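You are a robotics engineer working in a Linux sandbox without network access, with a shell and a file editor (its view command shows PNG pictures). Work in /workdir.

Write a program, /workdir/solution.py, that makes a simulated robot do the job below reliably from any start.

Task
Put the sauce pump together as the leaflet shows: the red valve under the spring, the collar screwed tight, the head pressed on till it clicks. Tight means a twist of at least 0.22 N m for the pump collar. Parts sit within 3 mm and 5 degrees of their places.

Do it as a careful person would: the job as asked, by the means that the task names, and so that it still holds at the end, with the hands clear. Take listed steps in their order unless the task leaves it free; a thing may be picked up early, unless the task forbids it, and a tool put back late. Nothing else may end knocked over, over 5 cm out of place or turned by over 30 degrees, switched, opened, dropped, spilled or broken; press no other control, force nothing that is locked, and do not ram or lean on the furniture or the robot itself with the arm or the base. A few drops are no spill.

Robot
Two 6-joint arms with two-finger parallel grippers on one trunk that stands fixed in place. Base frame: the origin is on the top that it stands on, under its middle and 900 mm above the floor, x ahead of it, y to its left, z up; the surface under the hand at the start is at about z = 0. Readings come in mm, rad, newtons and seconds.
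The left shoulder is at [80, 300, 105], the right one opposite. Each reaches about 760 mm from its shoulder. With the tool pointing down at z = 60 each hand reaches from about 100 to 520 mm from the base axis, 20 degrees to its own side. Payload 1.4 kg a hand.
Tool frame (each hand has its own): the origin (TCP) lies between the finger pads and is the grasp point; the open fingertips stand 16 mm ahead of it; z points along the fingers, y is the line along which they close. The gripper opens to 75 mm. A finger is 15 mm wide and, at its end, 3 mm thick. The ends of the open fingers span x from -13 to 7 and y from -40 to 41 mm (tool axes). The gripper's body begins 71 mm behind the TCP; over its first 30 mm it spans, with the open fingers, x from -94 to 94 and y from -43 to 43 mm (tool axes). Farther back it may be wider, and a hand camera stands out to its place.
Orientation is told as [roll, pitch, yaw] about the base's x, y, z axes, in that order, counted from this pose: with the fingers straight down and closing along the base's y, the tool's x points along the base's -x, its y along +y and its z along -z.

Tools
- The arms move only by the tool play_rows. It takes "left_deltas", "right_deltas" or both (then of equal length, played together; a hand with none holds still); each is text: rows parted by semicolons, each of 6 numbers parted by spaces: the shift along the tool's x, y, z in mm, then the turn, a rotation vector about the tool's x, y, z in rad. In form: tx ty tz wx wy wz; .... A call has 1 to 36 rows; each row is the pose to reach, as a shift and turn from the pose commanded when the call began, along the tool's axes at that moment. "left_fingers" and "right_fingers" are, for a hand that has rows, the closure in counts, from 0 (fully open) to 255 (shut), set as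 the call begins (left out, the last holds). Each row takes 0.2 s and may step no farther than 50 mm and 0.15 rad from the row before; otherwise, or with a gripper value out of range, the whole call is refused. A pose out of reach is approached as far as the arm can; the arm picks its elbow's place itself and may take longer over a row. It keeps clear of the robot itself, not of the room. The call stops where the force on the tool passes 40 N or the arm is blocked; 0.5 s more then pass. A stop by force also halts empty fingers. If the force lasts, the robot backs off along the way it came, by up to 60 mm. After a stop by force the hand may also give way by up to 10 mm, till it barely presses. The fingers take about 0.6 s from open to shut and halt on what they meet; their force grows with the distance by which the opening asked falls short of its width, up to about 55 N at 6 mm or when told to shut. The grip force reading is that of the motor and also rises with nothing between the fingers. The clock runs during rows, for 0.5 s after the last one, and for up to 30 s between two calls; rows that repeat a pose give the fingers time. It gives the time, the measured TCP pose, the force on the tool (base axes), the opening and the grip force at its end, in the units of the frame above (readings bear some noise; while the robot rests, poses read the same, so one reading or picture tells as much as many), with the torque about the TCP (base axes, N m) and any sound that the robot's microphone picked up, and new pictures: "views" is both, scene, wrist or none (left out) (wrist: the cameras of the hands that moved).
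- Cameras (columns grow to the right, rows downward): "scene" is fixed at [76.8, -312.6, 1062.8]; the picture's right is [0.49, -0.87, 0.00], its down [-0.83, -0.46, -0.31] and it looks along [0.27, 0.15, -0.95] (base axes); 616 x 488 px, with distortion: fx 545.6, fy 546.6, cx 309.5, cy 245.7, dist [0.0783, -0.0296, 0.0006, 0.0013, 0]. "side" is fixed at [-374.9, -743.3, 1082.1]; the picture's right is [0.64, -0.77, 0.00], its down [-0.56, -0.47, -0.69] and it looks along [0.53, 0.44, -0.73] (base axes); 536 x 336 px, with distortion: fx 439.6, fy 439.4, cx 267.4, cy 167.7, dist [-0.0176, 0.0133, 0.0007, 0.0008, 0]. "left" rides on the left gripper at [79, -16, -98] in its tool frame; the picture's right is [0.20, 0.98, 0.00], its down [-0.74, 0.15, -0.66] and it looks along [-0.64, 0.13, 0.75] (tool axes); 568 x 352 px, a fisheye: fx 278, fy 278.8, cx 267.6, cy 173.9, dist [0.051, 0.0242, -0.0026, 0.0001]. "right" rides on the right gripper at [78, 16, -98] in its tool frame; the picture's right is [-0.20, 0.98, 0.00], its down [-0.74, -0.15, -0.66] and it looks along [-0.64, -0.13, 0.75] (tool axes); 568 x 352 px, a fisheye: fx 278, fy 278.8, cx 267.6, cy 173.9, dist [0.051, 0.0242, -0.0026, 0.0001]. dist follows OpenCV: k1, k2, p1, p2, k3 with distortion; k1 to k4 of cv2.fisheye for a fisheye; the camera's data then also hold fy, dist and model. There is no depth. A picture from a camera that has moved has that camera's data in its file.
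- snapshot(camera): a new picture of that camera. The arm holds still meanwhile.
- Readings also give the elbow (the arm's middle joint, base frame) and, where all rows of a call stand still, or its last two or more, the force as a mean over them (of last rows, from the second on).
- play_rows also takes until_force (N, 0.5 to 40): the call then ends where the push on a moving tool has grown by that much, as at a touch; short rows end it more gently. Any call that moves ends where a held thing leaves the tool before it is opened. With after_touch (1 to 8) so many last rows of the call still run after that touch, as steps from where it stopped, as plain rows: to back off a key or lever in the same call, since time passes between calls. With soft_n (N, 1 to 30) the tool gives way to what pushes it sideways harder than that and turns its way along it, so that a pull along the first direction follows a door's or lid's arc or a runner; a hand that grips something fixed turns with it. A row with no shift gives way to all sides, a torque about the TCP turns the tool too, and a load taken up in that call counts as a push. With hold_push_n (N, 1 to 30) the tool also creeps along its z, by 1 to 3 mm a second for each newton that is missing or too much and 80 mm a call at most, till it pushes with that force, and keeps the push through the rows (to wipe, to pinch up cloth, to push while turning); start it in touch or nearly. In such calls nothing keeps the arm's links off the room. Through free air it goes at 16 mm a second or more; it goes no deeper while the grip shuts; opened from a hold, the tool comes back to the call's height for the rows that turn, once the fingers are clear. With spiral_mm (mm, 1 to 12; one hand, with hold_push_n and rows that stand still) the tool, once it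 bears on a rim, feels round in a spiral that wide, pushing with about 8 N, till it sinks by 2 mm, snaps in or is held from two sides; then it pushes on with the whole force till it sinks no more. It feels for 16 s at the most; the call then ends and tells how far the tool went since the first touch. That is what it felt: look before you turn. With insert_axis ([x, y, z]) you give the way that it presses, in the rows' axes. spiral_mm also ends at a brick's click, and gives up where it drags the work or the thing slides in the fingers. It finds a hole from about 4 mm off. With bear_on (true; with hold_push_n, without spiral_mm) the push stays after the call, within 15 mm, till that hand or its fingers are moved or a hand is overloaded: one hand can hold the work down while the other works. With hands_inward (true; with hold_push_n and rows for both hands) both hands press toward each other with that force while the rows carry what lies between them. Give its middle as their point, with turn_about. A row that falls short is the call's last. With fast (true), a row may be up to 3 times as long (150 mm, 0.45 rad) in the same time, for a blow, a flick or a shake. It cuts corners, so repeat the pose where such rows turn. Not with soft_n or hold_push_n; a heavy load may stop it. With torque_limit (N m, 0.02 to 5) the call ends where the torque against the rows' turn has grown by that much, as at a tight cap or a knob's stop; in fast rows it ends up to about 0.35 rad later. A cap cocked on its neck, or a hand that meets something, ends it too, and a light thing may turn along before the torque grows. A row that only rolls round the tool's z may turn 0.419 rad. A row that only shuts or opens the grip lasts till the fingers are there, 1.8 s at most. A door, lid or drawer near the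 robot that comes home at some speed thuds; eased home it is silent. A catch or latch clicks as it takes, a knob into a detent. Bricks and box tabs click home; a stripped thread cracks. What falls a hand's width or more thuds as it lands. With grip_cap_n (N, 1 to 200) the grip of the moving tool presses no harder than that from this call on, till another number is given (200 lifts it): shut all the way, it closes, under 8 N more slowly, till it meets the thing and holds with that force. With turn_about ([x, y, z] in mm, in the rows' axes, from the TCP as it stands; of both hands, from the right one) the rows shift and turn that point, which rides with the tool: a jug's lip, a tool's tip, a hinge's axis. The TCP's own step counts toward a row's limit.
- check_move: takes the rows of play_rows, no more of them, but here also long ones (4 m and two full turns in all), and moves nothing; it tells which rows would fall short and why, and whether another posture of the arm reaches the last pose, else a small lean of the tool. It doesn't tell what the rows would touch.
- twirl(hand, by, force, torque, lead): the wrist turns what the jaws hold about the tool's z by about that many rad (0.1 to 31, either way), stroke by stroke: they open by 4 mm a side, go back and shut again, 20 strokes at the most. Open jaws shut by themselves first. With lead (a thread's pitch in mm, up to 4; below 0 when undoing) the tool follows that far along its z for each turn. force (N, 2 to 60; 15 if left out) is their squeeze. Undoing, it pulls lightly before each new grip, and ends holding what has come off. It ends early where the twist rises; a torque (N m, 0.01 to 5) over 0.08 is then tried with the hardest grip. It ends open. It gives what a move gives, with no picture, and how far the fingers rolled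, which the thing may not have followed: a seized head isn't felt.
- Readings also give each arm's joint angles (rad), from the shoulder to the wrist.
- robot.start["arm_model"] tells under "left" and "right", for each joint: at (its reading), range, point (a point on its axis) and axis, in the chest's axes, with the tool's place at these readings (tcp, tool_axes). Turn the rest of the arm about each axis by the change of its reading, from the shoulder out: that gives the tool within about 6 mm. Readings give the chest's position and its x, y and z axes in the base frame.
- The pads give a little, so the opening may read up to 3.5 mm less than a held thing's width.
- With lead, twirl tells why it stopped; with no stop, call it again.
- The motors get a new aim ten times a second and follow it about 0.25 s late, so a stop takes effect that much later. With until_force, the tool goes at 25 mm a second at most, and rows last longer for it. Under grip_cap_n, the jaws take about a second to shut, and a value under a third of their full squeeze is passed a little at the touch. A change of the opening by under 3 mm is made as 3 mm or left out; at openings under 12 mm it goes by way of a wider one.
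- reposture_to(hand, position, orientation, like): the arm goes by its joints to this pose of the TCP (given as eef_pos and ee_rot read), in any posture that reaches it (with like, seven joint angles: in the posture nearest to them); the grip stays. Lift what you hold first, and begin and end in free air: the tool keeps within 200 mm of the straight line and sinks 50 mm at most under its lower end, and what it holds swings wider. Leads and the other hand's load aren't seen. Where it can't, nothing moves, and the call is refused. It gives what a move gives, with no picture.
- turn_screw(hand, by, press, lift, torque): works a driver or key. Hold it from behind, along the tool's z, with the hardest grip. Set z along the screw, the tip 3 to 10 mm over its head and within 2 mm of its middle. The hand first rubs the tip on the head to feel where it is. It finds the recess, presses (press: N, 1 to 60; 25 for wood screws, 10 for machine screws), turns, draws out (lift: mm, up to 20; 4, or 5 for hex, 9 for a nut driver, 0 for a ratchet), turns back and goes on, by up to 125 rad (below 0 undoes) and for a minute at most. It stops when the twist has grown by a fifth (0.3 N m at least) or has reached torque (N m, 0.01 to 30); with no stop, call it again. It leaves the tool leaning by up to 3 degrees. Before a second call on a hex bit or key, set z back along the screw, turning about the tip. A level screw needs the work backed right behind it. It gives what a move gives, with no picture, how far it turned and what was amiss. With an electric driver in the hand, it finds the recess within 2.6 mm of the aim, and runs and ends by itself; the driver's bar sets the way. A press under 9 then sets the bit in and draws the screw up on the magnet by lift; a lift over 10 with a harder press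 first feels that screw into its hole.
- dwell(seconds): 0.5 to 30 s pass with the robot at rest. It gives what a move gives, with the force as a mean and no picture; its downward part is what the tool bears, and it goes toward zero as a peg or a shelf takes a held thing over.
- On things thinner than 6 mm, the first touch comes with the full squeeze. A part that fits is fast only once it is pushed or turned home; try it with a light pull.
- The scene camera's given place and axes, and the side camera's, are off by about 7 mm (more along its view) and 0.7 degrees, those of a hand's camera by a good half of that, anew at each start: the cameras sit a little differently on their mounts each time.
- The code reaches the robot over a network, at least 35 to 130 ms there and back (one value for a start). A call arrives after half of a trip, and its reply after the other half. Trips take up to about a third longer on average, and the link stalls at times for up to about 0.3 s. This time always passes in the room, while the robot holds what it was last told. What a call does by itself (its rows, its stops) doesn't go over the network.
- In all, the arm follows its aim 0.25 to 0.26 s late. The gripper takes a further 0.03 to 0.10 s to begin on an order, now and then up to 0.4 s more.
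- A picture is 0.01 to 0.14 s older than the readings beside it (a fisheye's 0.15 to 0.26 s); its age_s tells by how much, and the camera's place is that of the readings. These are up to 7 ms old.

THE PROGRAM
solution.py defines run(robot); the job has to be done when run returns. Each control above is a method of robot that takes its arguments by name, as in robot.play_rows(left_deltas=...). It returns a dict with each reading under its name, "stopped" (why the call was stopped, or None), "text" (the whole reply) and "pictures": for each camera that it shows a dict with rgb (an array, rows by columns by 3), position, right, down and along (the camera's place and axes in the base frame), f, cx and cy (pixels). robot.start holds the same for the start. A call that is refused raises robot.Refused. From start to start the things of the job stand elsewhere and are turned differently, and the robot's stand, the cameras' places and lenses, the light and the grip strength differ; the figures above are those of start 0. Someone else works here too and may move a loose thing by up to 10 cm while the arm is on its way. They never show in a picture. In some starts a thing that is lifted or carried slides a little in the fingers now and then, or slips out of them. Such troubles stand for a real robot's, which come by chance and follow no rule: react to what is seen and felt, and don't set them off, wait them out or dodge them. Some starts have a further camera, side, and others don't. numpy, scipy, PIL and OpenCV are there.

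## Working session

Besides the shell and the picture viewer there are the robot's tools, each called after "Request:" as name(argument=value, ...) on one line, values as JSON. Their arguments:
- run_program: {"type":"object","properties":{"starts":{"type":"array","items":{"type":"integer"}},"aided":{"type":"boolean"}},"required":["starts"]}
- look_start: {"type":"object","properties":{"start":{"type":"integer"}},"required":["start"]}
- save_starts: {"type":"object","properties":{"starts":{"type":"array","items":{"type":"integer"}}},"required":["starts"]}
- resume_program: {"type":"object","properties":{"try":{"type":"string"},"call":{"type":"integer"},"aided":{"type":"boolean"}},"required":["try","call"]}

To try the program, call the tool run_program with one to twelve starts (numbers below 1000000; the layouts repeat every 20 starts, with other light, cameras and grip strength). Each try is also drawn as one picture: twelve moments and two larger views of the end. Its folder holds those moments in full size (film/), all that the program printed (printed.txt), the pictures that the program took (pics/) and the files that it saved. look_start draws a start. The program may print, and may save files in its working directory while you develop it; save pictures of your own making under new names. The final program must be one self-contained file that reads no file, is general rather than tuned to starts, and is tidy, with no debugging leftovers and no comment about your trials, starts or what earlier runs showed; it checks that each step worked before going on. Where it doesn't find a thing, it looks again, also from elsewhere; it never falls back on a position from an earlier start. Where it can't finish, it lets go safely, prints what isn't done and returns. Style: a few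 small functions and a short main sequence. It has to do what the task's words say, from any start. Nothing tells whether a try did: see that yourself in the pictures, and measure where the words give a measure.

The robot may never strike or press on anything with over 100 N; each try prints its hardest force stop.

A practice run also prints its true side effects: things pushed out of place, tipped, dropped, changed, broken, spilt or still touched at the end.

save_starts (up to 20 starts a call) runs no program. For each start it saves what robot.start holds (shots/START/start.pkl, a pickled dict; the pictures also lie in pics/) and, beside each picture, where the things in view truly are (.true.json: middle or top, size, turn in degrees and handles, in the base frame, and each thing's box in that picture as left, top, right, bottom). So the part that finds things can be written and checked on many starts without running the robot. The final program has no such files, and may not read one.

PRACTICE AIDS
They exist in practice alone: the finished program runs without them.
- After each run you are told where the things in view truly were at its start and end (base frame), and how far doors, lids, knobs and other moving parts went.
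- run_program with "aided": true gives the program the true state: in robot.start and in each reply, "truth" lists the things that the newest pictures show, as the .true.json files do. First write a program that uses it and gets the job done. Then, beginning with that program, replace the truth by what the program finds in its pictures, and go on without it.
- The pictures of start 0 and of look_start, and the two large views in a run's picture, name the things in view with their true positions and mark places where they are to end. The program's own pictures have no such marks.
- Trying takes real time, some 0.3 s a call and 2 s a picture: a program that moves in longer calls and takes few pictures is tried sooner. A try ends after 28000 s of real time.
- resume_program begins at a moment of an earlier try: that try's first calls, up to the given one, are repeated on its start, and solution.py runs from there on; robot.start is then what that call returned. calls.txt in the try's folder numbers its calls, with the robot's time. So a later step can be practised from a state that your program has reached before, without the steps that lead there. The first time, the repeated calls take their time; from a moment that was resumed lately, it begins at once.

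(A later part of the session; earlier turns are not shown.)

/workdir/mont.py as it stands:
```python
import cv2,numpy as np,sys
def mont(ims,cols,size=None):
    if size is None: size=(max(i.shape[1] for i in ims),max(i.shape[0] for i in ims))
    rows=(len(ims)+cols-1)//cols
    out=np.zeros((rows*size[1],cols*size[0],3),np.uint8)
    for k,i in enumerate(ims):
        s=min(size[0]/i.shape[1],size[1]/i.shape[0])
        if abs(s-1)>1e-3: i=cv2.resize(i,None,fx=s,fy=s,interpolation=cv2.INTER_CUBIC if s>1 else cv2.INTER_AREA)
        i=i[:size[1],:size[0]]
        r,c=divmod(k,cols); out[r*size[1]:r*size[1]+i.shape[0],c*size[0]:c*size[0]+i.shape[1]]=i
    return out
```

```bash
cd /workdir; sed -n 7,24p /tmp/top.txt; for s in 66 78; do echo == $s; grep -v "find \|located\|refit" runs/038_start$s/log.txt | cut -c1-150 | sed -n '/MOUNT valve/,$p' | head -24; done; echo == 79;  grep -v "find \|located\|refit" runs/038_start79/log.txt | cut -c1-170
```

```text
14:59:51
 9952 S   0.0   0.3   1:45.63 process_a+
    0 S   0.0   0.0   0:00.00 kthreadd
    0 S   0.0   0.0   0:00.00 pool_work+
    0 I   0.0   0.0   0:00.00 kworker/R+
    0 I   0.0   0.0   0:00.00 kworker/R+
15:00:36
    0 I   4.9   0.0   0:02.42 rcu_preem+
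    0 I   4.9   0.0   0:08.77 kdamond.0
 9952 S   0.0   0.5   1:45.93 process_a+
    0 S   0.0   0.0   0:00.00 kthreadd
    0 S   0.0   0.0   0:00.00 pool_work+
15:01:21
 9952 S   0.0   0.5   1:46.26 process_a+
    0 S   0.0   0.0   0:00.00 kthreadd
    0 S   0.0   0.0   0:00.00 pool_work+
    0 I   0.0   0.0   0:00.00 kworker/R+
    0 I   0.0   0.0   0:00.00 kworker/R+
== 66
 190 MOUNT valve cpu 90
 190  BRING
 190   plan valve True right score 13.03 lean 25 h 17 [452. -43.  20.] t0 y89 err [ 1.  -0.4 -0.1] T t0 y90
 194   approach right valve 0.53 [ 0.1 -1.6 -0. ]
 198   closed 18.90 21.00
 204    sight barrel 0.44 0.38/0.39 at [-4.4 -0.5 18.5] t0.2  dp [1.3 0.2 1.1] dt [ 2.7 -1.  -1.5] TRUE [ -3.  -1. 148.] t0 dy106 
 209    sight barrel 0.44 0.38/0.36 at [0.6 0.2 4.5] t0.5  dp [-0.  -0.1 -0.6] dt [-0.9 -0.7  0.3] TRUE [  1.   0. 134.] t0 dy106 
 217     lower f7 left 4.1 maxF 8 [-3.2 -0.3 -3.6] off [0.9 1.6]
 218     wiggle 3 [-0.4 -1.2 -1.3] [-2.5  0.5  5.3]
 223     lower f7 left 1.9 maxF 9 [-2.1 -1.3  5.7] off [0.1 0.7]
 225     sight barrel 0.18! 0.19/0.00 at [ 0.8  1.4 -5.1] t0.3  dp [0. 0. 0.] dt [0. 0. 0.] TRUE [  1.   0. 126.] t0 dy107 
 225    ENTER True
 225   lower f24 left 0.2 maxF 6 [-2.1 -1.3  5.7] off [ 0. -0.]
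 227  PRESS
 231   approach right lid 0.47 [-0.3  1.4  0.9]
 249   lower f24 left 12.7 maxF 25 [-6.6 -2.1  8.7] off [-8.3 -2.7]
 251  PRESS
 253   approach right lid 0.48 [-0.5  0.2 -0. ]
 269   lower f24 left 16.6 maxF 24 [-3.5 -1.2  3. ] off [ 0.2 -1.4]
 271  PRESS
 273   approach right lid 0.49 [ 0.6 -0.   0.4]
 291   lower f24 left 15.3 maxF 27 [-4.7 -0.4  4.1] off [-1.3 -1.2]
 293  PRESS
 295   approach right lid 0.49 [ 0.3 -0.2 -0.3]
== 78
 217 MOUNT valve cpu 103
 217  BRING
 217   plan valve True left score 12.97 lean 25 h 17 [453.  94.  20.] t0 y90 err [ 0.2 -0.4  0.1] T t0 y148
 220   approach left valve 0.60 [1.  1.  0.6]
 226   closed 19.00 21.00
 231    sight barrel 0.44 0.38/0.48 at [-1.4 -2.3 15.8] t0.4  dp [ 0.4  0.2 -0. ] dt [ 1.6 -0.7  0. ] TRUE [  0.  -2. 146.] t1 dy59 
 234    sight barrel 0.45 0.38/0.50 at [ 0.4 -0.7  5.3] t0.1  dp [ 0.   0.1 -0.2] dt [ 0.   0.8 -0.5] TRUE [  2.  -1. 135.] t1 dy59 
 237    sight barrel 0.46 0.37/0.48 at [ 0.5 -1.   4.7] t0.3  dp [-0.1 -0.2 -0. ] dt [-0.4  0.5  0.3] TRUE [  2.   0. 135.] t1 dy59 
 241    sight barrel 0.43 0.38/0.49 at [-0.1 -0.1  5.3] t0.7  dp [0.2 0.2 0.1] dt [ 0.4 -0.3  0. ] TRUE [  1.   0. 135.] t1 dy59 
 245     lower f7 left 3.2 maxF 8 [-0.8 -0.3  8.4] off [-0.1 -0.6]
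 246     wiggle 3 [ 1.4 -0.5 -0.8] [ 1.2 -0.9  5.2]
 251     lower f7 left 1.5 maxF 13 [-2.9  1.8 10.2] off [0.3 0.4]
 253     sight barrel 0.10! 0.11/0.00 at [ 0.8 -0.7 -5.5] t0.3  dp [0. 0. 0.] dt [0. 0. 0.] TRUE [  1.   0. 125.] t2 dy59 
 253    ENTER True
 253   lower f24 left -0.5 maxF 10 [-2.9  1.8 10.2] off [0. 0.]
 255  PRESS
 258   approach left lid 0.56 [-3.3 -1.4  1.1]
 272   lower f24 left 10.5 maxF 25 [-4.1  4.9 11.5] off [-5.1  6.4]
 274  PRESS
 276   approach left lid 0.56 [ 0.4 -0.1 -0.8]
 291   lower f24 left 17.1 maxF 26 [-3.6  4.8  9.2] off [ 0.2 -0.9]
 293  PRESS
 295   approach left lid 0.59 [-0.6 -1.   0. ]
 306   lower f24 left 11.4 maxF 24 [-4.6  4.4 11.6] off [-4.5  5.3]
== 79
  52  shares [0. 8. 0. 0.]
  52 label [261.  34.  64.] t0 y159 err [0.5 0.3 2.1] T t0 y159
  52 MOUNT lid cpu 56
  52  BRING
  52   plan lid True left score 14.69 lean 25 h 23 [226. 350.  28.] t0 y97 err [-0.7 -0.2  3.5] T t0 y97
  54   approach left lid 0.56 [ 0.8 -0.7 -1.1]
  59   closed 34.80 36.00
  64    sight crock 0.46 0.50/0.34 at [-3.3  1.1 16.2] t0.9 y-91.2 dp [0.4 0.3 1. ] dt [0. 0. 0.] TRUE [ -5.   2. 115.] t1 dy-1 
  69    sight crock 0.48 0.53/0.38 at [-0.1  0.1  4.8] t0.3 y-89.8 dp [-0.2 -0.   0.2] dt [0. 0. 0.] TRUE [ -1.   1. 104.] t1 dy1 
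  78     lower f7 left 0.8 maxF 8 [-1.7  1.8 -1.1] off [ 0.5 -0.2]
  80     sight crock 0.45 0.52/0.33 at [ 0.7 -1.2 -5.4] t0.4 y-90.0 dp [-0.2 -0.7 -0.2] dt [0. 0. 0.] TRUE [ 0.  0. 94.] t0 dy0 
  80    ENTER True
  84   lower f8 left 12.1 maxF 9 [1.5 2.1 8.2] off [-0.4 -0.7]
  89   INSPECT 0.53 0.53 [-1.9 -1.8 94. ] t0.8 y-90.0 TRUE [ 0.  0. 94.] t0 dy0
  89 MOUNT barrel cpu 59
  89  BRING
  89   plan barrel True left score 13.20 lean 25 h 95 [409. -53.  61.] t0 y90 err [1.2 0.5 1.2] T t0 y53
  92   approach left barrel 0.57 [-1.8  0.8 -2.1]
  96   closed 34.00 35.00
 101    sight lid 0.42 0.51/0.40 at [-1.8 -4.9 19.4] t2.2  dp [-0.6 -3.2  2.7] dt [-0.5 -0.5 -1.8] TRUE [ -2.  -4. 136.] t2 dy-97 
 107    sight lid 0.39 0.51/0.33 at [ 0.9 -0.8  4.7] t0.7  dp [-0.1  0.1 -0.1] dt [-0.5  0.5  0.6] TRUE [ -1.   0. 122.] t1 dy-99 
 111    sight lid 0.42 0.50/0.39 at [0.2 0.1 6.6] t0.7  dp [ 0.6 -0.2 -0.3] dt [ 0.6 -0.6 -1.4] TRUE [ -2.   0. 123.] t1 dy-99 
 124     lower f7 left -0.6 maxF 6 [-1.   1.   1.3] off [ 0.3 -1.1]
 126     sight lid 0.38 0.42/0.47 at [  0.6  -0.9 -17.9] t0.2  dp [-0.6  0.9  0.6] dt [-0.7  1.3  3.9] TRUE [ -1.  -1. 102.] t1 dy-98 
 126    ENTER True
 140   lower f24 left -1.7 maxF 18 [1.7 0.1 9.3] off [-1.1 -0.1]
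 145   INSPECT 0.62 0.45 [-0.8  0.4 37.3] t0.1 y-58.7 TRUE [ 0.  0. 37.] t1 dy-97
 145  PRESS
 148   approach left lid 0.55 [-1.2 -0.4  0.3]
 165   lower f24 left 12.2 maxF 27 [-0.8  1.6 -0.6] off [ 1.2 -1. ]
 170   INSPECT 0.50 0.35 [ 0.5  0.9 34.2] t1.4 y-0.0 TRUE [ 0.  0. 34.] t0 dy-96
 170 MOUNT valve cpu 64
 170  BRING
 170   plan valve True left score 13.03 lean 25 h 17 [345. 414.  22.] t0 y90 err [-0.8  0.9  1.7] T t0 y134
 173   approach left valve 0.58 [-0.5  0.8  0.4]
 177   closed 19.20 21.00
 182    sight barrel 0.54 0.42/0.42 at [ 1.4  1.2 13.4] t0.6  dp [ 0.8 -1.3 -0.2] dt [ 0.5 -1.5  0.3] TRUE [  1.   1. 143.] t1 dy-166 
 186    sight barrel 0.51 0.43/0.36 at [ 0.6 -0.9  6.1] t0.4  dp [ 0.2 -0.3 -0.3] dt [-0.5  0.1 -0.8] TRUE [  0.  -1. 136.] t1 dy-166 
 190    sight barrel 0.54 0.42/0.36 at [-0.8 -0.4  4.7] t1.0  dp [ 0.2 -0.2 -0.3] dt [ 1.  -0.2  0.3] TRUE [ -1.  -1. 134.] t1 dy-165 
 197     lower f7 left 2.4 maxF 7 [-0.5  0.3 -0.2] off [-1.  -0.2]
 198     wiggle 3 [ 1.7 -0.2 -0.7] [0.  0.  4.5]
 200     lower f7 left -0.6 maxF 9 [-1.2  1.6  9.4] off [0.1 1.2]
 202     sight barrel 0.26 0.39/0.36 at [ 0.4 -0.4 -7.1] t0.1  dp [-0.1  0.  -0.1] dt [ 0.6  0.6 -0.6] TRUE [  0.  -1. 124.] t1 dy-166 
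 202    ENTER True
 202   lower f24 left 0.2 maxF 9 [-1.2  1.6  9.4] off [ 0. -0.]
 204  PRESS
 207   approach left lid 0.56 [-1.3 -0.3  0.3]
 224   lower f24 left 14.8 maxF 25 [-2.6  4.   7.6] off [-1.   4.2]
 226  PRESS
 228   approach left lid 0.55 [ 0.2 -0.4 -0.6]
 249   lower f24 left -0.2 maxF 22 [-2.5  0.8  3. ] off [ 1.1 -2.4]
 251 MOUNT spring cpu 66
 251  BRING
 251   plan spring True right score 10.88 lean 45 h 36 [ 472. -138.   35.] t0 y90 err [-0.1  0.4 -0.3] T t0 y82
 254   approach right spring 0.53 [ 0.3 -0.2  0.9]
 257   closed 18.90 20.00
 262    sight barrel 0.45 0.42/0.35 at [ 0.7  3.  18.4] t0.9  dp [1.5 0.5 0.7] dt [ 2.9 -0.6  0.1] TRUE [  1.   2. 147.] t0 dy-55 
 270    sight barrel 0.41 0.37/0.35 at [ 1.5 -0.3  4.8] t1.2  dp [ 0.7 -0.1 -0. ] dt [-1.   0.6  0.9] TRUE [  1.  -1. 134.] t2 dy-54 
 275    sight barrel 0.47 0.39/0.35 at [0.6 1.5 2.7] t2.1  dp [-0.6  1.1 -0.1] dt [-1.2 -0.1  1.9] TRUE [  0.  -1. 134.] t2 dy-54 
 279    sight barrel 0.50 0.43/0.36 at [-0.9  0.1  7.1] t0.8  dp [ 0.2 -0.6 -0.2] dt [ 1.1 -0.3 -2.2] TRUE [ -1.  -1. 137.] t2 dy-55 
 286     lower f7 left -0.7 maxF 1 [ 0.9  1.7 -0.1] off [-0.8  0.2]
 288     sight barrel 0.37 0.31/0.35 at [-0.  -2.7 -9.2] t1.4  dp [ 0.3 -2.1  1.6] dt [-1.7 -0.1  0.1] TRUE [ -1.  -2. 119.] t2 dy-54 
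 288    ENTER True
 300   lower f26 left 0.2 maxF 10 [-0.2  0.5 -0.1] off [1.7 0.9]
 302  PRESS
 305   approach left lid 0.55 [-1.7  0.1  0.3]
 327   lower f26 left 10.7 maxF 29 [-3.2  3.7  2.8] off [-2.6  2.8]
 329  PRESS
 331   approach left lid 0.55 [ 2.  -1.4 -0.8]
 345   lower f26 left -2.9 maxF 13 [ 0.6 -0.7  4.2] off [ 1.7 -0.6]
 347 MOUNT plunger cpu 69
 347  BRING
 347   plan plunger True left score 15.35 lean 25 h 58 [426.   2.  59.] t0 y89 err [-1.5  0.7 -0.5] T t0 y-91
 349   approach left plunger 0.24 [ 0.7 -2.4  1.8]
 352   closed 11.10 12.00
 357    sight barrel 0.37 0.43/0.46 at [-0.7 -1.2 15.4] t0.1  dp [ 0.8 -0.8  0.6] dt [1.1 2.2 1. ] TRUE [ -1.  -1. 144.] t0 dy120 
 364    sight barrel 0.34 0.39/0.39 at [ 1.  -0.2  5.6] t0.8  dp [-0.1 -0.1  0. ] dt [-0.8 -0.4  0.1] TRUE [  1.   0. 134.] t1 dy121 
 368    sight barrel 0.33 0.44/0.42 at [ 0.4 -0.1  4.6] t0.4  dp [ 0.   0.1 -0.1] dt [-0.5  0.3 -0.1] TRUE [  0.   0. 134.] t1 dy120 
 375     lower f7 left 3.1 maxF 8 [ 0.1 -0.9  3.8] off [0.3 0. ]
 376     wiggle 3 [ 0.3 -0.1 -0.7] [0.  0.3 2.4]
 380     lower f7 left 0.6 maxF 12 [-1.1  1.2  6.8] off [-0.1 -0.5]
 382     sight barrel 0.36 0.41/0.40 at [ 0.1 -0.2 -4.3] t0.3  dp [ 0.  -0.1 -0.2] dt [ 1.4 -0.7 -1.3] TRUE [  1.   0. 124.] t1 dy120 
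 382    ENTER True
 398   lower f33 left 12.6 maxF 34 [-2.1  2.3 10. ] off [ 0.6 -1.4]
 403   INSPECT 0.60 0.24 [ -0.2  -0.2 102.4] t0.8 y-60.1 TRUE [  1.   0. 102.] t1 dy120
 403 MOUNT collar cpu 73
 403  BRING
 403   plan collar True left score 15.00 lean 35 h 17 [328. 237.  26.] t0 y89 err [-1.3  0.7  1. ] T t0 y94
 406   approach left collar 0.37 [1.6 0.  1.5]
 409   closed 45.10 46.00
 414    sight plunger 0.44 0.26/0.23 at [ 0.2  1.1 37.3] t2.3  dp [ 0.7 -2.2 -0.6] dt [ 0.7 -2.9 -0.6] TRUE [  0.   1. 212.] t2 dy-175 tt0.7 [  1.   0. 102.] t1 dy120
 418    sight plunger 0.40 0.25/0.20 at [-0.1 -0.7  5.6] t0.4  dp [ 0.   0.2 -0. ] dt [0.7 0.9 0.1] TRUE [  0.  -1. 180.] t2 dy-174 tt0.6 [  1.   0. 102.] t1 dy120
 422     lower f7 left -0.5 maxF 2 [ 1.1 -1.5  0.5] off [-0.5  0.9]
 424     sight plunger 0.37 0.24/0.17 at [ 0.   0.6 -6.6] t0.2  dp [-0.1 -0.2  0.1] dt [-0.7 -1.   0.2] TRUE [  1.   0. 167.] t1 dy-175 tt1.1 [  1.   0. 102.] t1 dy120
 424    ENTER True
 434    sight plunger 0.37 0.24/0.16 at [0.1 0.1 5. ] t1.2  dp [ 0.2 -0.4 -0.2] dt [ 0.1 -0.7  0.8] TRUE [  1.   0. 170.] t2 dy-175 tt0.8 [  1.   0. 102.] t1 dy120
 442     lower f7 left -0.8 maxF 2 [-0.5  0.3 -0.6] off [-0.8 -0.1]
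 444     sight plunger 0.37 0.24/0.12 at [ -0.9   0.5 -11. ] t0.8  dp [-0.1 -0.4  0. ] dt [-0.5 -0.2  0.2] TRUE [  0.   0. 154.] t1 dy-174 tt0.7 [  1.   0. 102.] t1 dy120
 444    ENTER True
 452    sight barrel 0.39 0.13/0.00 at [-0.4  1.6  4.3] t1.8  dp [-0.5  0.4 -0.2] dt [ 0.2 -1.4  0.9] TRUE [  0.   3. 135.] t2 dy-176 
 462    sight barrel 0.40 0.13/0.00 at [-0.4  1.7  4. ] t1.1  dp [-0.2  0.6 -0.1] dt [-0.4 -0.9  0.5] TRUE [  1.   3. 135.] t3 dy-174 
 466    sight barrel 0.41 0.10/0.00 at [0.2 0.8 6.1] t1.9  dp [ 1.1 -1.5 -0.1] dt [ 1.3 -1.9 -0.8] TRUE [  2.   1. 136.] t3 dy-174 
 475     lower f7 left 0.2 maxF 1 [1.2 0.1 0.8] off [ 1.4 -0.7]
 477      TROUBLE the barrel is not where it was
 477  FREE_HANDS
 479  SURVEY
 568    TROUBLE the collar is nowhere to be seen
 568  FREE_HANDS
 568 OOPS ['File "solution 7 run', 'g_work 318 mount'] KeyboardInterrupt: too many troubles
 571 END lid [ 1.  1. 94.] t0 dy0; barrel [ 1.  0. 34.] t1 dy-99; valve [ 1.  0. 40.] t0 dy-174; spring [ 2.  0. 56.] t0 dy-54; plunger [  1.   0. 102.] t0 dy120; first r
```

```bash
cd /workdir; sed -n '/SURVEY/,$p' runs/038_start79/log.txt | cut -c1-130 | head -16; echo == 99; sed -n '/MOUNT valve/,$p' runs/038_start99/log.txt | grep -v "find \|refit\|approach\|closed\|BRING" | cut -c1-150 | tail -42;  echo == 98; sed -n '/MOUNT lid/,$p' runs/038_start98/log.txt | cut -c1-150; echo == 86;  sed -n '/MOUNT lid/,$p' runs/038_start86/log.txt | grep -B3 -A3 "TROUBLE" | cut -c1-150; tail -12 runs/038_start86/log.txt | cut -c1-170
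```

```text
 479  SURVEY
 502   refit first ring 0.49
 502   refit second ring 0.48
 502   refit head 0.46
 502    find collar [([569.0, 225.0], 0.18), ([427.0, 473.0], 0.18), ([549.0, 51.0], 0.17)]
 508    find collar [([427.0, 473.0], 0.18), ([575.0, 222.0], 0.17), ([548.0, 8.0], 0.17)]
 518    find collar [([575.0, 222.0], 0.17), ([547.0, 9.0], 0.16), ([423.0, 469.0], 0.15)]
 545    find collar [([541.0, 209.0], 0.15), ([422.0, 469.0], 0.14), ([547.0, 52.0], 0.14)]
 556    find collar [([553.0, 65.0], 0.16), ([540.0, 203.0], 0.15), ([556.0, -8.0], 0.13)]
 568    TROUBLE the collar is nowhere to be seen
 568  FREE_HANDS
 568 OOPS ['File "solution 7 run', 'g_work 318 mount'] KeyboardInterrupt: too many troubles
 571 END lid [ 1.  1. 94.] t0 dy0; barrel [ 1.  0. 34.] t1 dy-99; valve [ 1.  0. 40.] t0 dy-174; spring [ 2.  0. 56.] t0 dy-54; pl
== 99
 317    sight barrel 0.50 0.46/0.35 at [0.6 0.1 5.4] t0.7  dp [-0.1  0.1  0.9] dt [-0.3 -0.1  0.4] TRUE [  0.  -2. 134.] t1 dy-127 
 330     lower f7 left 2.8 maxF 10 [-0.9  0.7 -1.6] off [-0.4 -1.5]
 332     sight barrel 0.40 0.46/0.30 at [ 0.7  0.3 -8.5] t1.9  dp [-0.   1.8 -0.7] dt [-0.4 -0.   0.7] TRUE [  0.  -2. 121.] t1 dy-126 
 332    ENTER True
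 345   lower f26 left -1.9 maxF 13 [0.7 1.5 5.4] off [ 0.1 -0.6]
 347  PRESS
 371   lower f26 left 9.3 maxF 28 [-3.1  4.6  9.9] off [-4.2  3.7]
 373  PRESS
 391   lower f26 left -4.8 maxF 24 [0.2 0.2 8.4] off [ 0.5 -1. ]
 393 MOUNT plunger cpu 65
 393   plan plunger True left score 15.36 lean 25 h 58 [425.   1.  59.] t0 y89 err [-2.   1.  -0.5] T t0 y-91
 404    sight barrel 0.33 0.40/0.37 at [-7.1 -0.9  8.8] t0.9  dp [0.5 0.  0.2] dt [7.6 2.  7.1] TRUE [ -2.   0. 144.] t1 dy120 
 411    sight barrel 0.32 0.40/0.41 at [-0.3 -0.2  5.1] t0.8  dp [-0.3  0.3  0.2] dt [-0.5  0.6 -0.7] TRUE [  6.   1. 140.] t1 dy120 
 418     lower f7 left 1.4 maxF 8 [-2.1  3.   1.6] off [ 0.3 -1.3]
 420     sight barrel 0.32 0.43/0.43 at [-0.4 -0.  -4. ] t0.2  dp [ 0.  -0.1  0.1] dt [ 0.5 -1.2 -0.5] TRUE [  6.   2. 130.] t2 dy121 
 420    ENTER True
 437   lower f33 left 11.1 maxF 34 [-3.   3.3 15.4] off [ 2.8 -1.1]
 442   INSPECT 0.54 0.23 [-0.5 -0.4 99.8] t2.9 y-60.5 TRUE [  6.   1. 106.] t3 dy119
 442 MOUNT collar cpu 68
 442   plan collar True left score 15.00 lean 35 h 17 [329. 236.  25.] t0 y89 err [-0.5  1.2  0.3] T t0 y94
 454    sight plunger 0.45 0.25/0.25 at [ 6.1 -0.9 37.3] t1.2  dp [ 1.3 -0.8  0.1] dt [-5.8 -0.4  0.1] TRUE [  9.   0. 217.] t2 dy-161 tt2.2 [  6.   1
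 458    sight plunger 0.38 0.23/0.21 at [ 0.3 -1.   5.9] t0.4  dp [-0.2 -0.5 -0.1] dt [-0.   0.1 -0.5] TRUE [  4.   0. 186.] t1 dy-160 tt2.2 [  6.   1
 462    sight plunger 0.39 0.23/0.21 at [-1.1 -0.4  4.5] t0.5  dp [ 0.3 -0.4 -0.2] dt [ 1.2 -0.3  0.3] TRUE [  3.   1. 184.] t1 dy-160 tt1.9 [  6.   1
 467     lower f7 left -0.9 maxF 2 [ 0.9 -0.9  1.8] off [-1.5  0.1]
 469     sight plunger 0.31 0.23/0.17 at [-1.5  1.6 -7.5] t0.5  dp [0.  0.1 0.1] dt [-0.9 -1.4  0.7] TRUE [  3.   2. 173.] t1 dy-161 tt1.9 [  6.   1. 
 469    ENTER True
 478    sight plunger 0.31 0.22/0.19 at [-0.4 -0.3  4.9] t0.8  dp [-0.   0.2 -0. ] dt [0.2 0.4 0.1] TRUE [  4.   1. 175.] t2 dy-161 tt1.6 [  6.   1. 1
 486     lower f7 left -1.1 maxF 2 [ 1.4 -1.   1.6] off [-0.2  0.6]
 488     sight plunger 0.41 0.23/0.15 at [ -0.7   1.8 -11.6] t0.6  dp [0. 0. 0.] dt [-0.2 -0.8  0.5] TRUE [  4.   2. 159.] t1 dy-160 tt2.0 [  6.   1. 
 488    ENTER True
 494    sight barrel 0.41 0.14/0.00 at [1.3 0.1 3.2] t0.6  dp [-0.3  0.3 -0.1] dt [-1.7  0.4  1.2] TRUE [ 10.   1. 139.] t0 dy-161 
 500    sight barrel 0.33 0.34/0.23 at [ 0.8 -0.2  9.1] t0.4  dp [-0.1 -0.   0.1] dt [-1.  -0.1 -3.3] TRUE [  9.   2. 142.] t1 dy-161 
 504    sight barrel 0.43 0.12/0.00 at [ 2.  -0.6  5.2] t0.3  dp [ 0.4 -0.4 -0.2] dt [-1.4 -0.  -0.8] TRUE [  8.   1. 137.] t0 dy-161 
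 509    sight barrel 0.41 0.14/0.00 at [-0.9  0.7  2.6] t0.6  dp [-0.1  0.1  0. ] dt [ 1.1 -0.4  2.7] TRUE [  6.   2. 138.] t0 dy-162 
 515     lower f7 left -0.6 maxF 2 [-0.1  0.4 -1. ] off [0.4 1.9]
 517      TROUBLE the barrel is not where it was
 517  FREE_HANDS
 519  SURVEY
 608    TROUBLE the collar is nowhere to be seen
 608  FREE_HANDS
 608 OOPS ['File "solution 7 run', 'g_work 318 mount'] KeyboardInterrupt: too many troubles
 611 END lid [  7.   2. 100.] t4 dy5; barrel [ 9.  3. 40.] t4 dy-125; valve [12.  4. 46.] t4 dy-162; spring [10.  2. 61.] t4 dy-108; plunger [  5.   2
== 98
  70 MOUNT lid cpu 92
  70  BRING
  70   plan lid True left score 14.69 lean 25 h 23 [278. 392.  27.] t0 y102 err [-0.7 -1.7  2.1] T t0 y12
  74   approach left lid 0.43 [-1.5 -0.2 -0.4]
  78   closed 34.90 36.00
  80     STOP stopped in row 16 (left hand): the held thing left the tool; the commanded pose is now the measured one
  80    TROUBLE the lid slipped out of the fingers
  80  FREE_HANDS
  82  SURVEY
  98    find lid [([568.0, 17.0], 0.23), ([569.0, -290.0], 0.2), ([575.0, 460.0], 0.17)]
 104    find lid [([577.0, 395.0], 0.22), ([569.0, -290.0], 0.2), ([587.0, 194.0], 0.2)]
 118    find lid [([568.0, -290.0], 0.17), ([569.0, 18.0], 0.17), ([586.0, 198.0], 0.16)]
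 118   located lid [255. 118. 117.] t2 y26 err [-41.8 -92.8  48.3] T t80 y-55
 118  PUSH_AGAIN
 120   approach left lid 0.31 [ 0.7 -1.8 -0. ]
 123    TROUBLE the fingers did not close on the part as they should
 123  FREE_HANDS
 123 OOPS ['File "solution 7 run', 'g_work 318 mount'] KeyboardInterrupt: too many troubles
 126 END lid [42. 91. 44.] t80 dy11; barrel [191.  23.  -0.] t0 dy-123; valve [198. -26.   0.] t0 dy124; spring [  88. -204.    0.] t0 dy-86; plunger 
== 86
 405    ENTER True
 413   lower f26 left -2.6 maxF 11 [-2.3 -1.4  7.7] off [ 1.1 -0. ]
 415  PRESS
 419    TROUBLE the lid is not where it was
 419  FREE_HANDS
 419  SURVEY
 442   refit plunger 0.22
--
 564    sight barrel 0.44 0.14/0.00 at [-0.5  0.8  5.1] t0.3  dp [ 0.  -0.2  0.1] dt [ 0.9 -0.8  0.2] TRUE [  0.   1. 136.] t1 dy-33 
 568    sight barrel 0.45 0.18/0.00 at [0.1 0.8 5. ] t0.2  dp [0.2 0.  0. ] dt [-0.3 -0.5 -0.1] TRUE [ -1.   1. 135.] t1 dy-33 
 574     lower f7 left -0.0 maxF 2 [0.6 0.9 1.6] off [-0.5  0.1]
 576      TROUBLE the barrel is not where it was
 576  FREE_HANDS
 576 OOPS ['File "solution 7 run', 'g_work 318 mount'] KeyboardInterrupt: too many troubles
 579 END lid [-1.  0. 94.] t0 dy0; barrel [-1.  0. 34.] t0 dy-98; valve [-1.  0. 40.] t0 dy106; spring [-1.  1. 56.] t0 dy121; plunger [ -1.   1. 102.
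 554     lower f7 left 11.7 maxF 9 [-1.8  0.1  9.1] off [ 0.7 -0.7]
 555     wiggle 5 [ -9.6  -0.3 -11.1] [-0.3 -0.2 -1.9]
 556     lower f7 left 0.2 maxF 1 [0.2 1.5 1.2] off [-1.8  0.2]
 558     sight plunger 0.51 0.22/0.09 at [ -3.3  -0.4 -11.3] t0.9  dp [ 0.3  0.3 -0. ] dt [0.7 1.8 1.5] TRUE [ -2.   1. 154.] t2 dy-34 tt2.3 [ -2.   1. 102.] t2 dy-143
 558    ENTER True
 564    sight barrel 0.44 0.14/0.00 at [-0.5  0.8  5.1] t0.3  dp [ 0.  -0.2  0.1] dt [ 0.9 -0.8  0.2] TRUE [  0.   1. 136.] t1 dy-33 
 568    sight barrel 0.45 0.18/0.00 at [0.1 0.8 5. ] t0.2  dp [0.2 0.  0. ] dt [-0.3 -0.5 -0.1] TRUE [ -1.   1. 135.] t1 dy-33 
 574     lower f7 left -0.0 maxF 2 [0.6 0.9 1.6] off [-0.5  0.1]
 576      TROUBLE the barrel is not where it was
 576  FREE_HANDS
 576 OOPS ['File "solution 7 run', 'g_work 318 mount'] KeyboardInterrupt: too many troubles
 579 END lid [-1.  0. 94.] t0 dy0; barrel [-1.  0. 34.] t0 dy-98; valve [-1.  0. 40.] t0 dy106; spring [-1.  1. 56.] t0 dy121; plunger [ -1.   1. 102.] t1 dy-143; collar 
```

View /workdir/runs/038_start98/film.png

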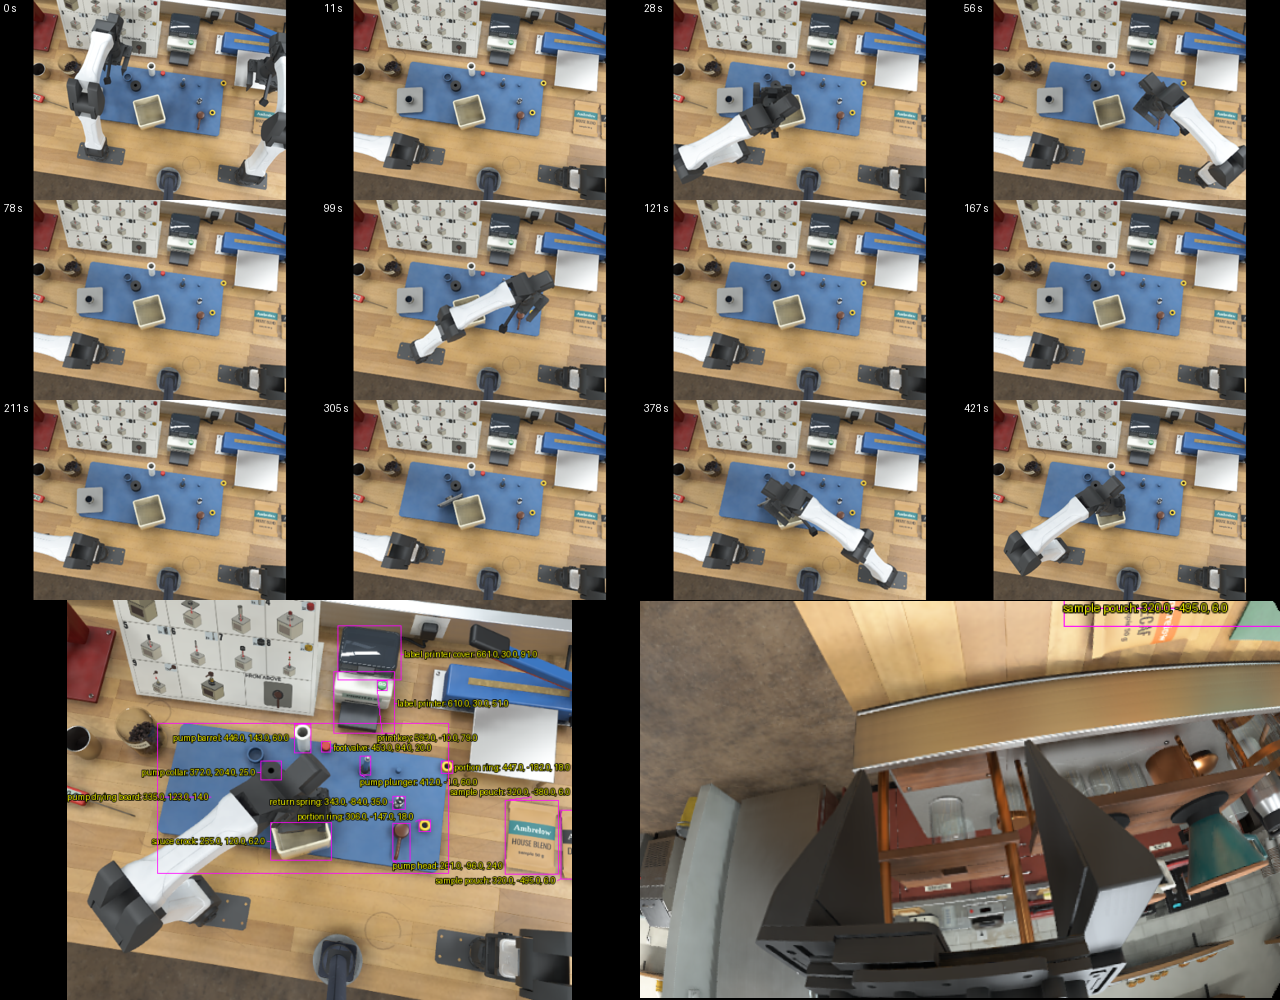

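```bash
cd /workdir && sed -n '/MOUNT plunger/,$p' runs/038_start86/log.txt | cut -c1-190 | head -32; python - <<'E'
import cv2,glob
from mont import mont
F=sorted(glob.glob('runs/038_start86/s*_collar.jpg'));print([f[-15:-11] for f in F])
F=[F[0],F[1],F[-4],F[-1]]+sorted(glob.glob('runs/038_start79/s*_plunger.jpg'))[-2:]
cv2.imwrite('v/a.jpg',mont([cv2.imread(f) for f in F],2))
E
```

```text
 465 MOUNT plunger cpu 103
 465  BRING
 465   plan plunger True right score 15.13 lean 25 h 58 [ 411. -296.   59.] t0 y90 err [-0.5 -0.9 -0.5] T t0 y-90
 467   approach right plunger 0.22 [1.1 0.  0.8]
 471   closed 11.10 12.00
 477    sight barrel 0.34 0.36/0.25 at [ 9.5 -4.3 23.6] t0.8  dp [2.3 0.7 1.4] dt [-8.3  5.4 -6.3] TRUE [  8.  -4. 152.] t1 dy-142 
 481    sight barrel 0.32 0.40/0.32 at [ 0.1 -0.7  4.5] t0.5  dp [-0.4 -0.1 -0.2] dt [-0.5  0.8 -0.3] TRUE [  0.   0. 134.] t0 dy-142 
 484    sight barrel 0.31 0.41/0.30 at [ 0.3 -0.1  4.5] t0.6  dp [ 0.  -0.2  0.2] dt [ 0.  -0.5  0.5] TRUE [  0.   0. 134.] t0 dy-142 
 492     lower f7 left 2.7 maxF 8 [-2.7 -0.8 -1. ] off [1.2 0.4]
 493     wiggle 3 [-1.2  0.1 -2. ] [-2.6 -1.3  4.6]
 494     lower f7 left -0.3 maxF 10 [-1.4 -0.6  9.5] off [-0.1 -0. ]
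 496     sight barrel 0.25 0.35/0.35 at [ 0.1  0.2 -3.8] t0.4  dp [ 0.2  0.2 -0.2] dt [ 0.6  0.6 -2.7] TRUE [  0.   1. 124.] t1 dy-142 
 496    ENTER True
 511   lower f33 left 12.7 maxF 34 [-4.9 -0.3 10.7] off [1.8 0.1]
 516   INSPECT 0.52 0.23 [-0.5  0.3 98.9] t0.5 y29.6 TRUE [  1.   1. 102.] t1 dy-142
 516 MOUNT collar cpu 108
 516  BRING
 516   plan collar True right score 15.00 lean 35 h 17 [ 300. -357.   26.] t0 y90 err [-1.3 -1.6  0.9] T t0 y33
 520   approach right collar 0.34 [0.1 1.5 1. ]
 524   closed 45.30 46.00
 530    sight plunger 0.46 0.25/0.23 at [-0.2  0.3 38. ] t0.6  dp [ 2.9 -0.2 -0.5] dt [ 1.4 -0.3 -0.3] TRUE [  0.   2. 212.] t1 dy-33 tt0.3 [  1.   1. 102.] t1 dy-142
 533    sight plunger 0.42 0.21/0.22 at [1.2 0.5 5.4] t0.6  dp [ 0.1 -0.1 -0.1] dt [-1.3 -0.5 -0.2] TRUE [  1.   1. 180.] t1 dy-33 tt0.8 [  1.   1. 102.] t1 dy-142
 536    sight plunger 0.42 0.20/0.21 at [-0.3 -0.7  5.2] t0.2  dp [ 0.1  0.  -0.1] dt [ 0.9  0.9 -0.3] TRUE [  0.   1. 179.] t1 dy-33 tt0.2 [  1.   1. 102.] t1 dy-142
 540     lower f7 left -0.6 maxF 2 [0.6 1.2 1.7] off [-0.5 -0.5]
 542     sight plunger 0.43 0.22/0.18 at [-0.5 -0.1 -5.5] t0.7  dp [ 0.4 -0.1 -0.1] dt [-0.1 -1.5 -1.3] TRUE [  0.   0. 168.] t1 dy-33 tt1.3 [  1.   1. 102.] t1 dy-142
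 542    ENTER True
 545    sight plunger 0.46 0.21/0.18 at [ 0.2 -0.2  4.8] t1.1  dp [-0.2  0.1 -0. ] dt [-0.4  0.4  0.6] TRUE [  0.   0. 169.] t1 dy-33 tt1.2 [  1.   1. 102.] t1 dy-142
 551     lower f7 left 12.3 maxF 9 [-0.6  0.3  5.7] off [1.8 1.1]
 552     wiggle 3 [ 3.2  0.  -0.2] [-2.8 -0.7  5.7]
 554     lower f7 left 11.7 maxF 9 [-1.8  0.1  9.1] off [ 0.7 -0.7]
 555     wiggle 5 [ -9.6  -0.3 -11.1] [-0.3 -0.2 -1.9]
 556     lower f7 left 0.2 maxF 1 [0.2 1.5 1.2] off [-1.8  0.2]
['0530', '0533', '0536', '0542', '0545', '0558', '0564', '0568']
```

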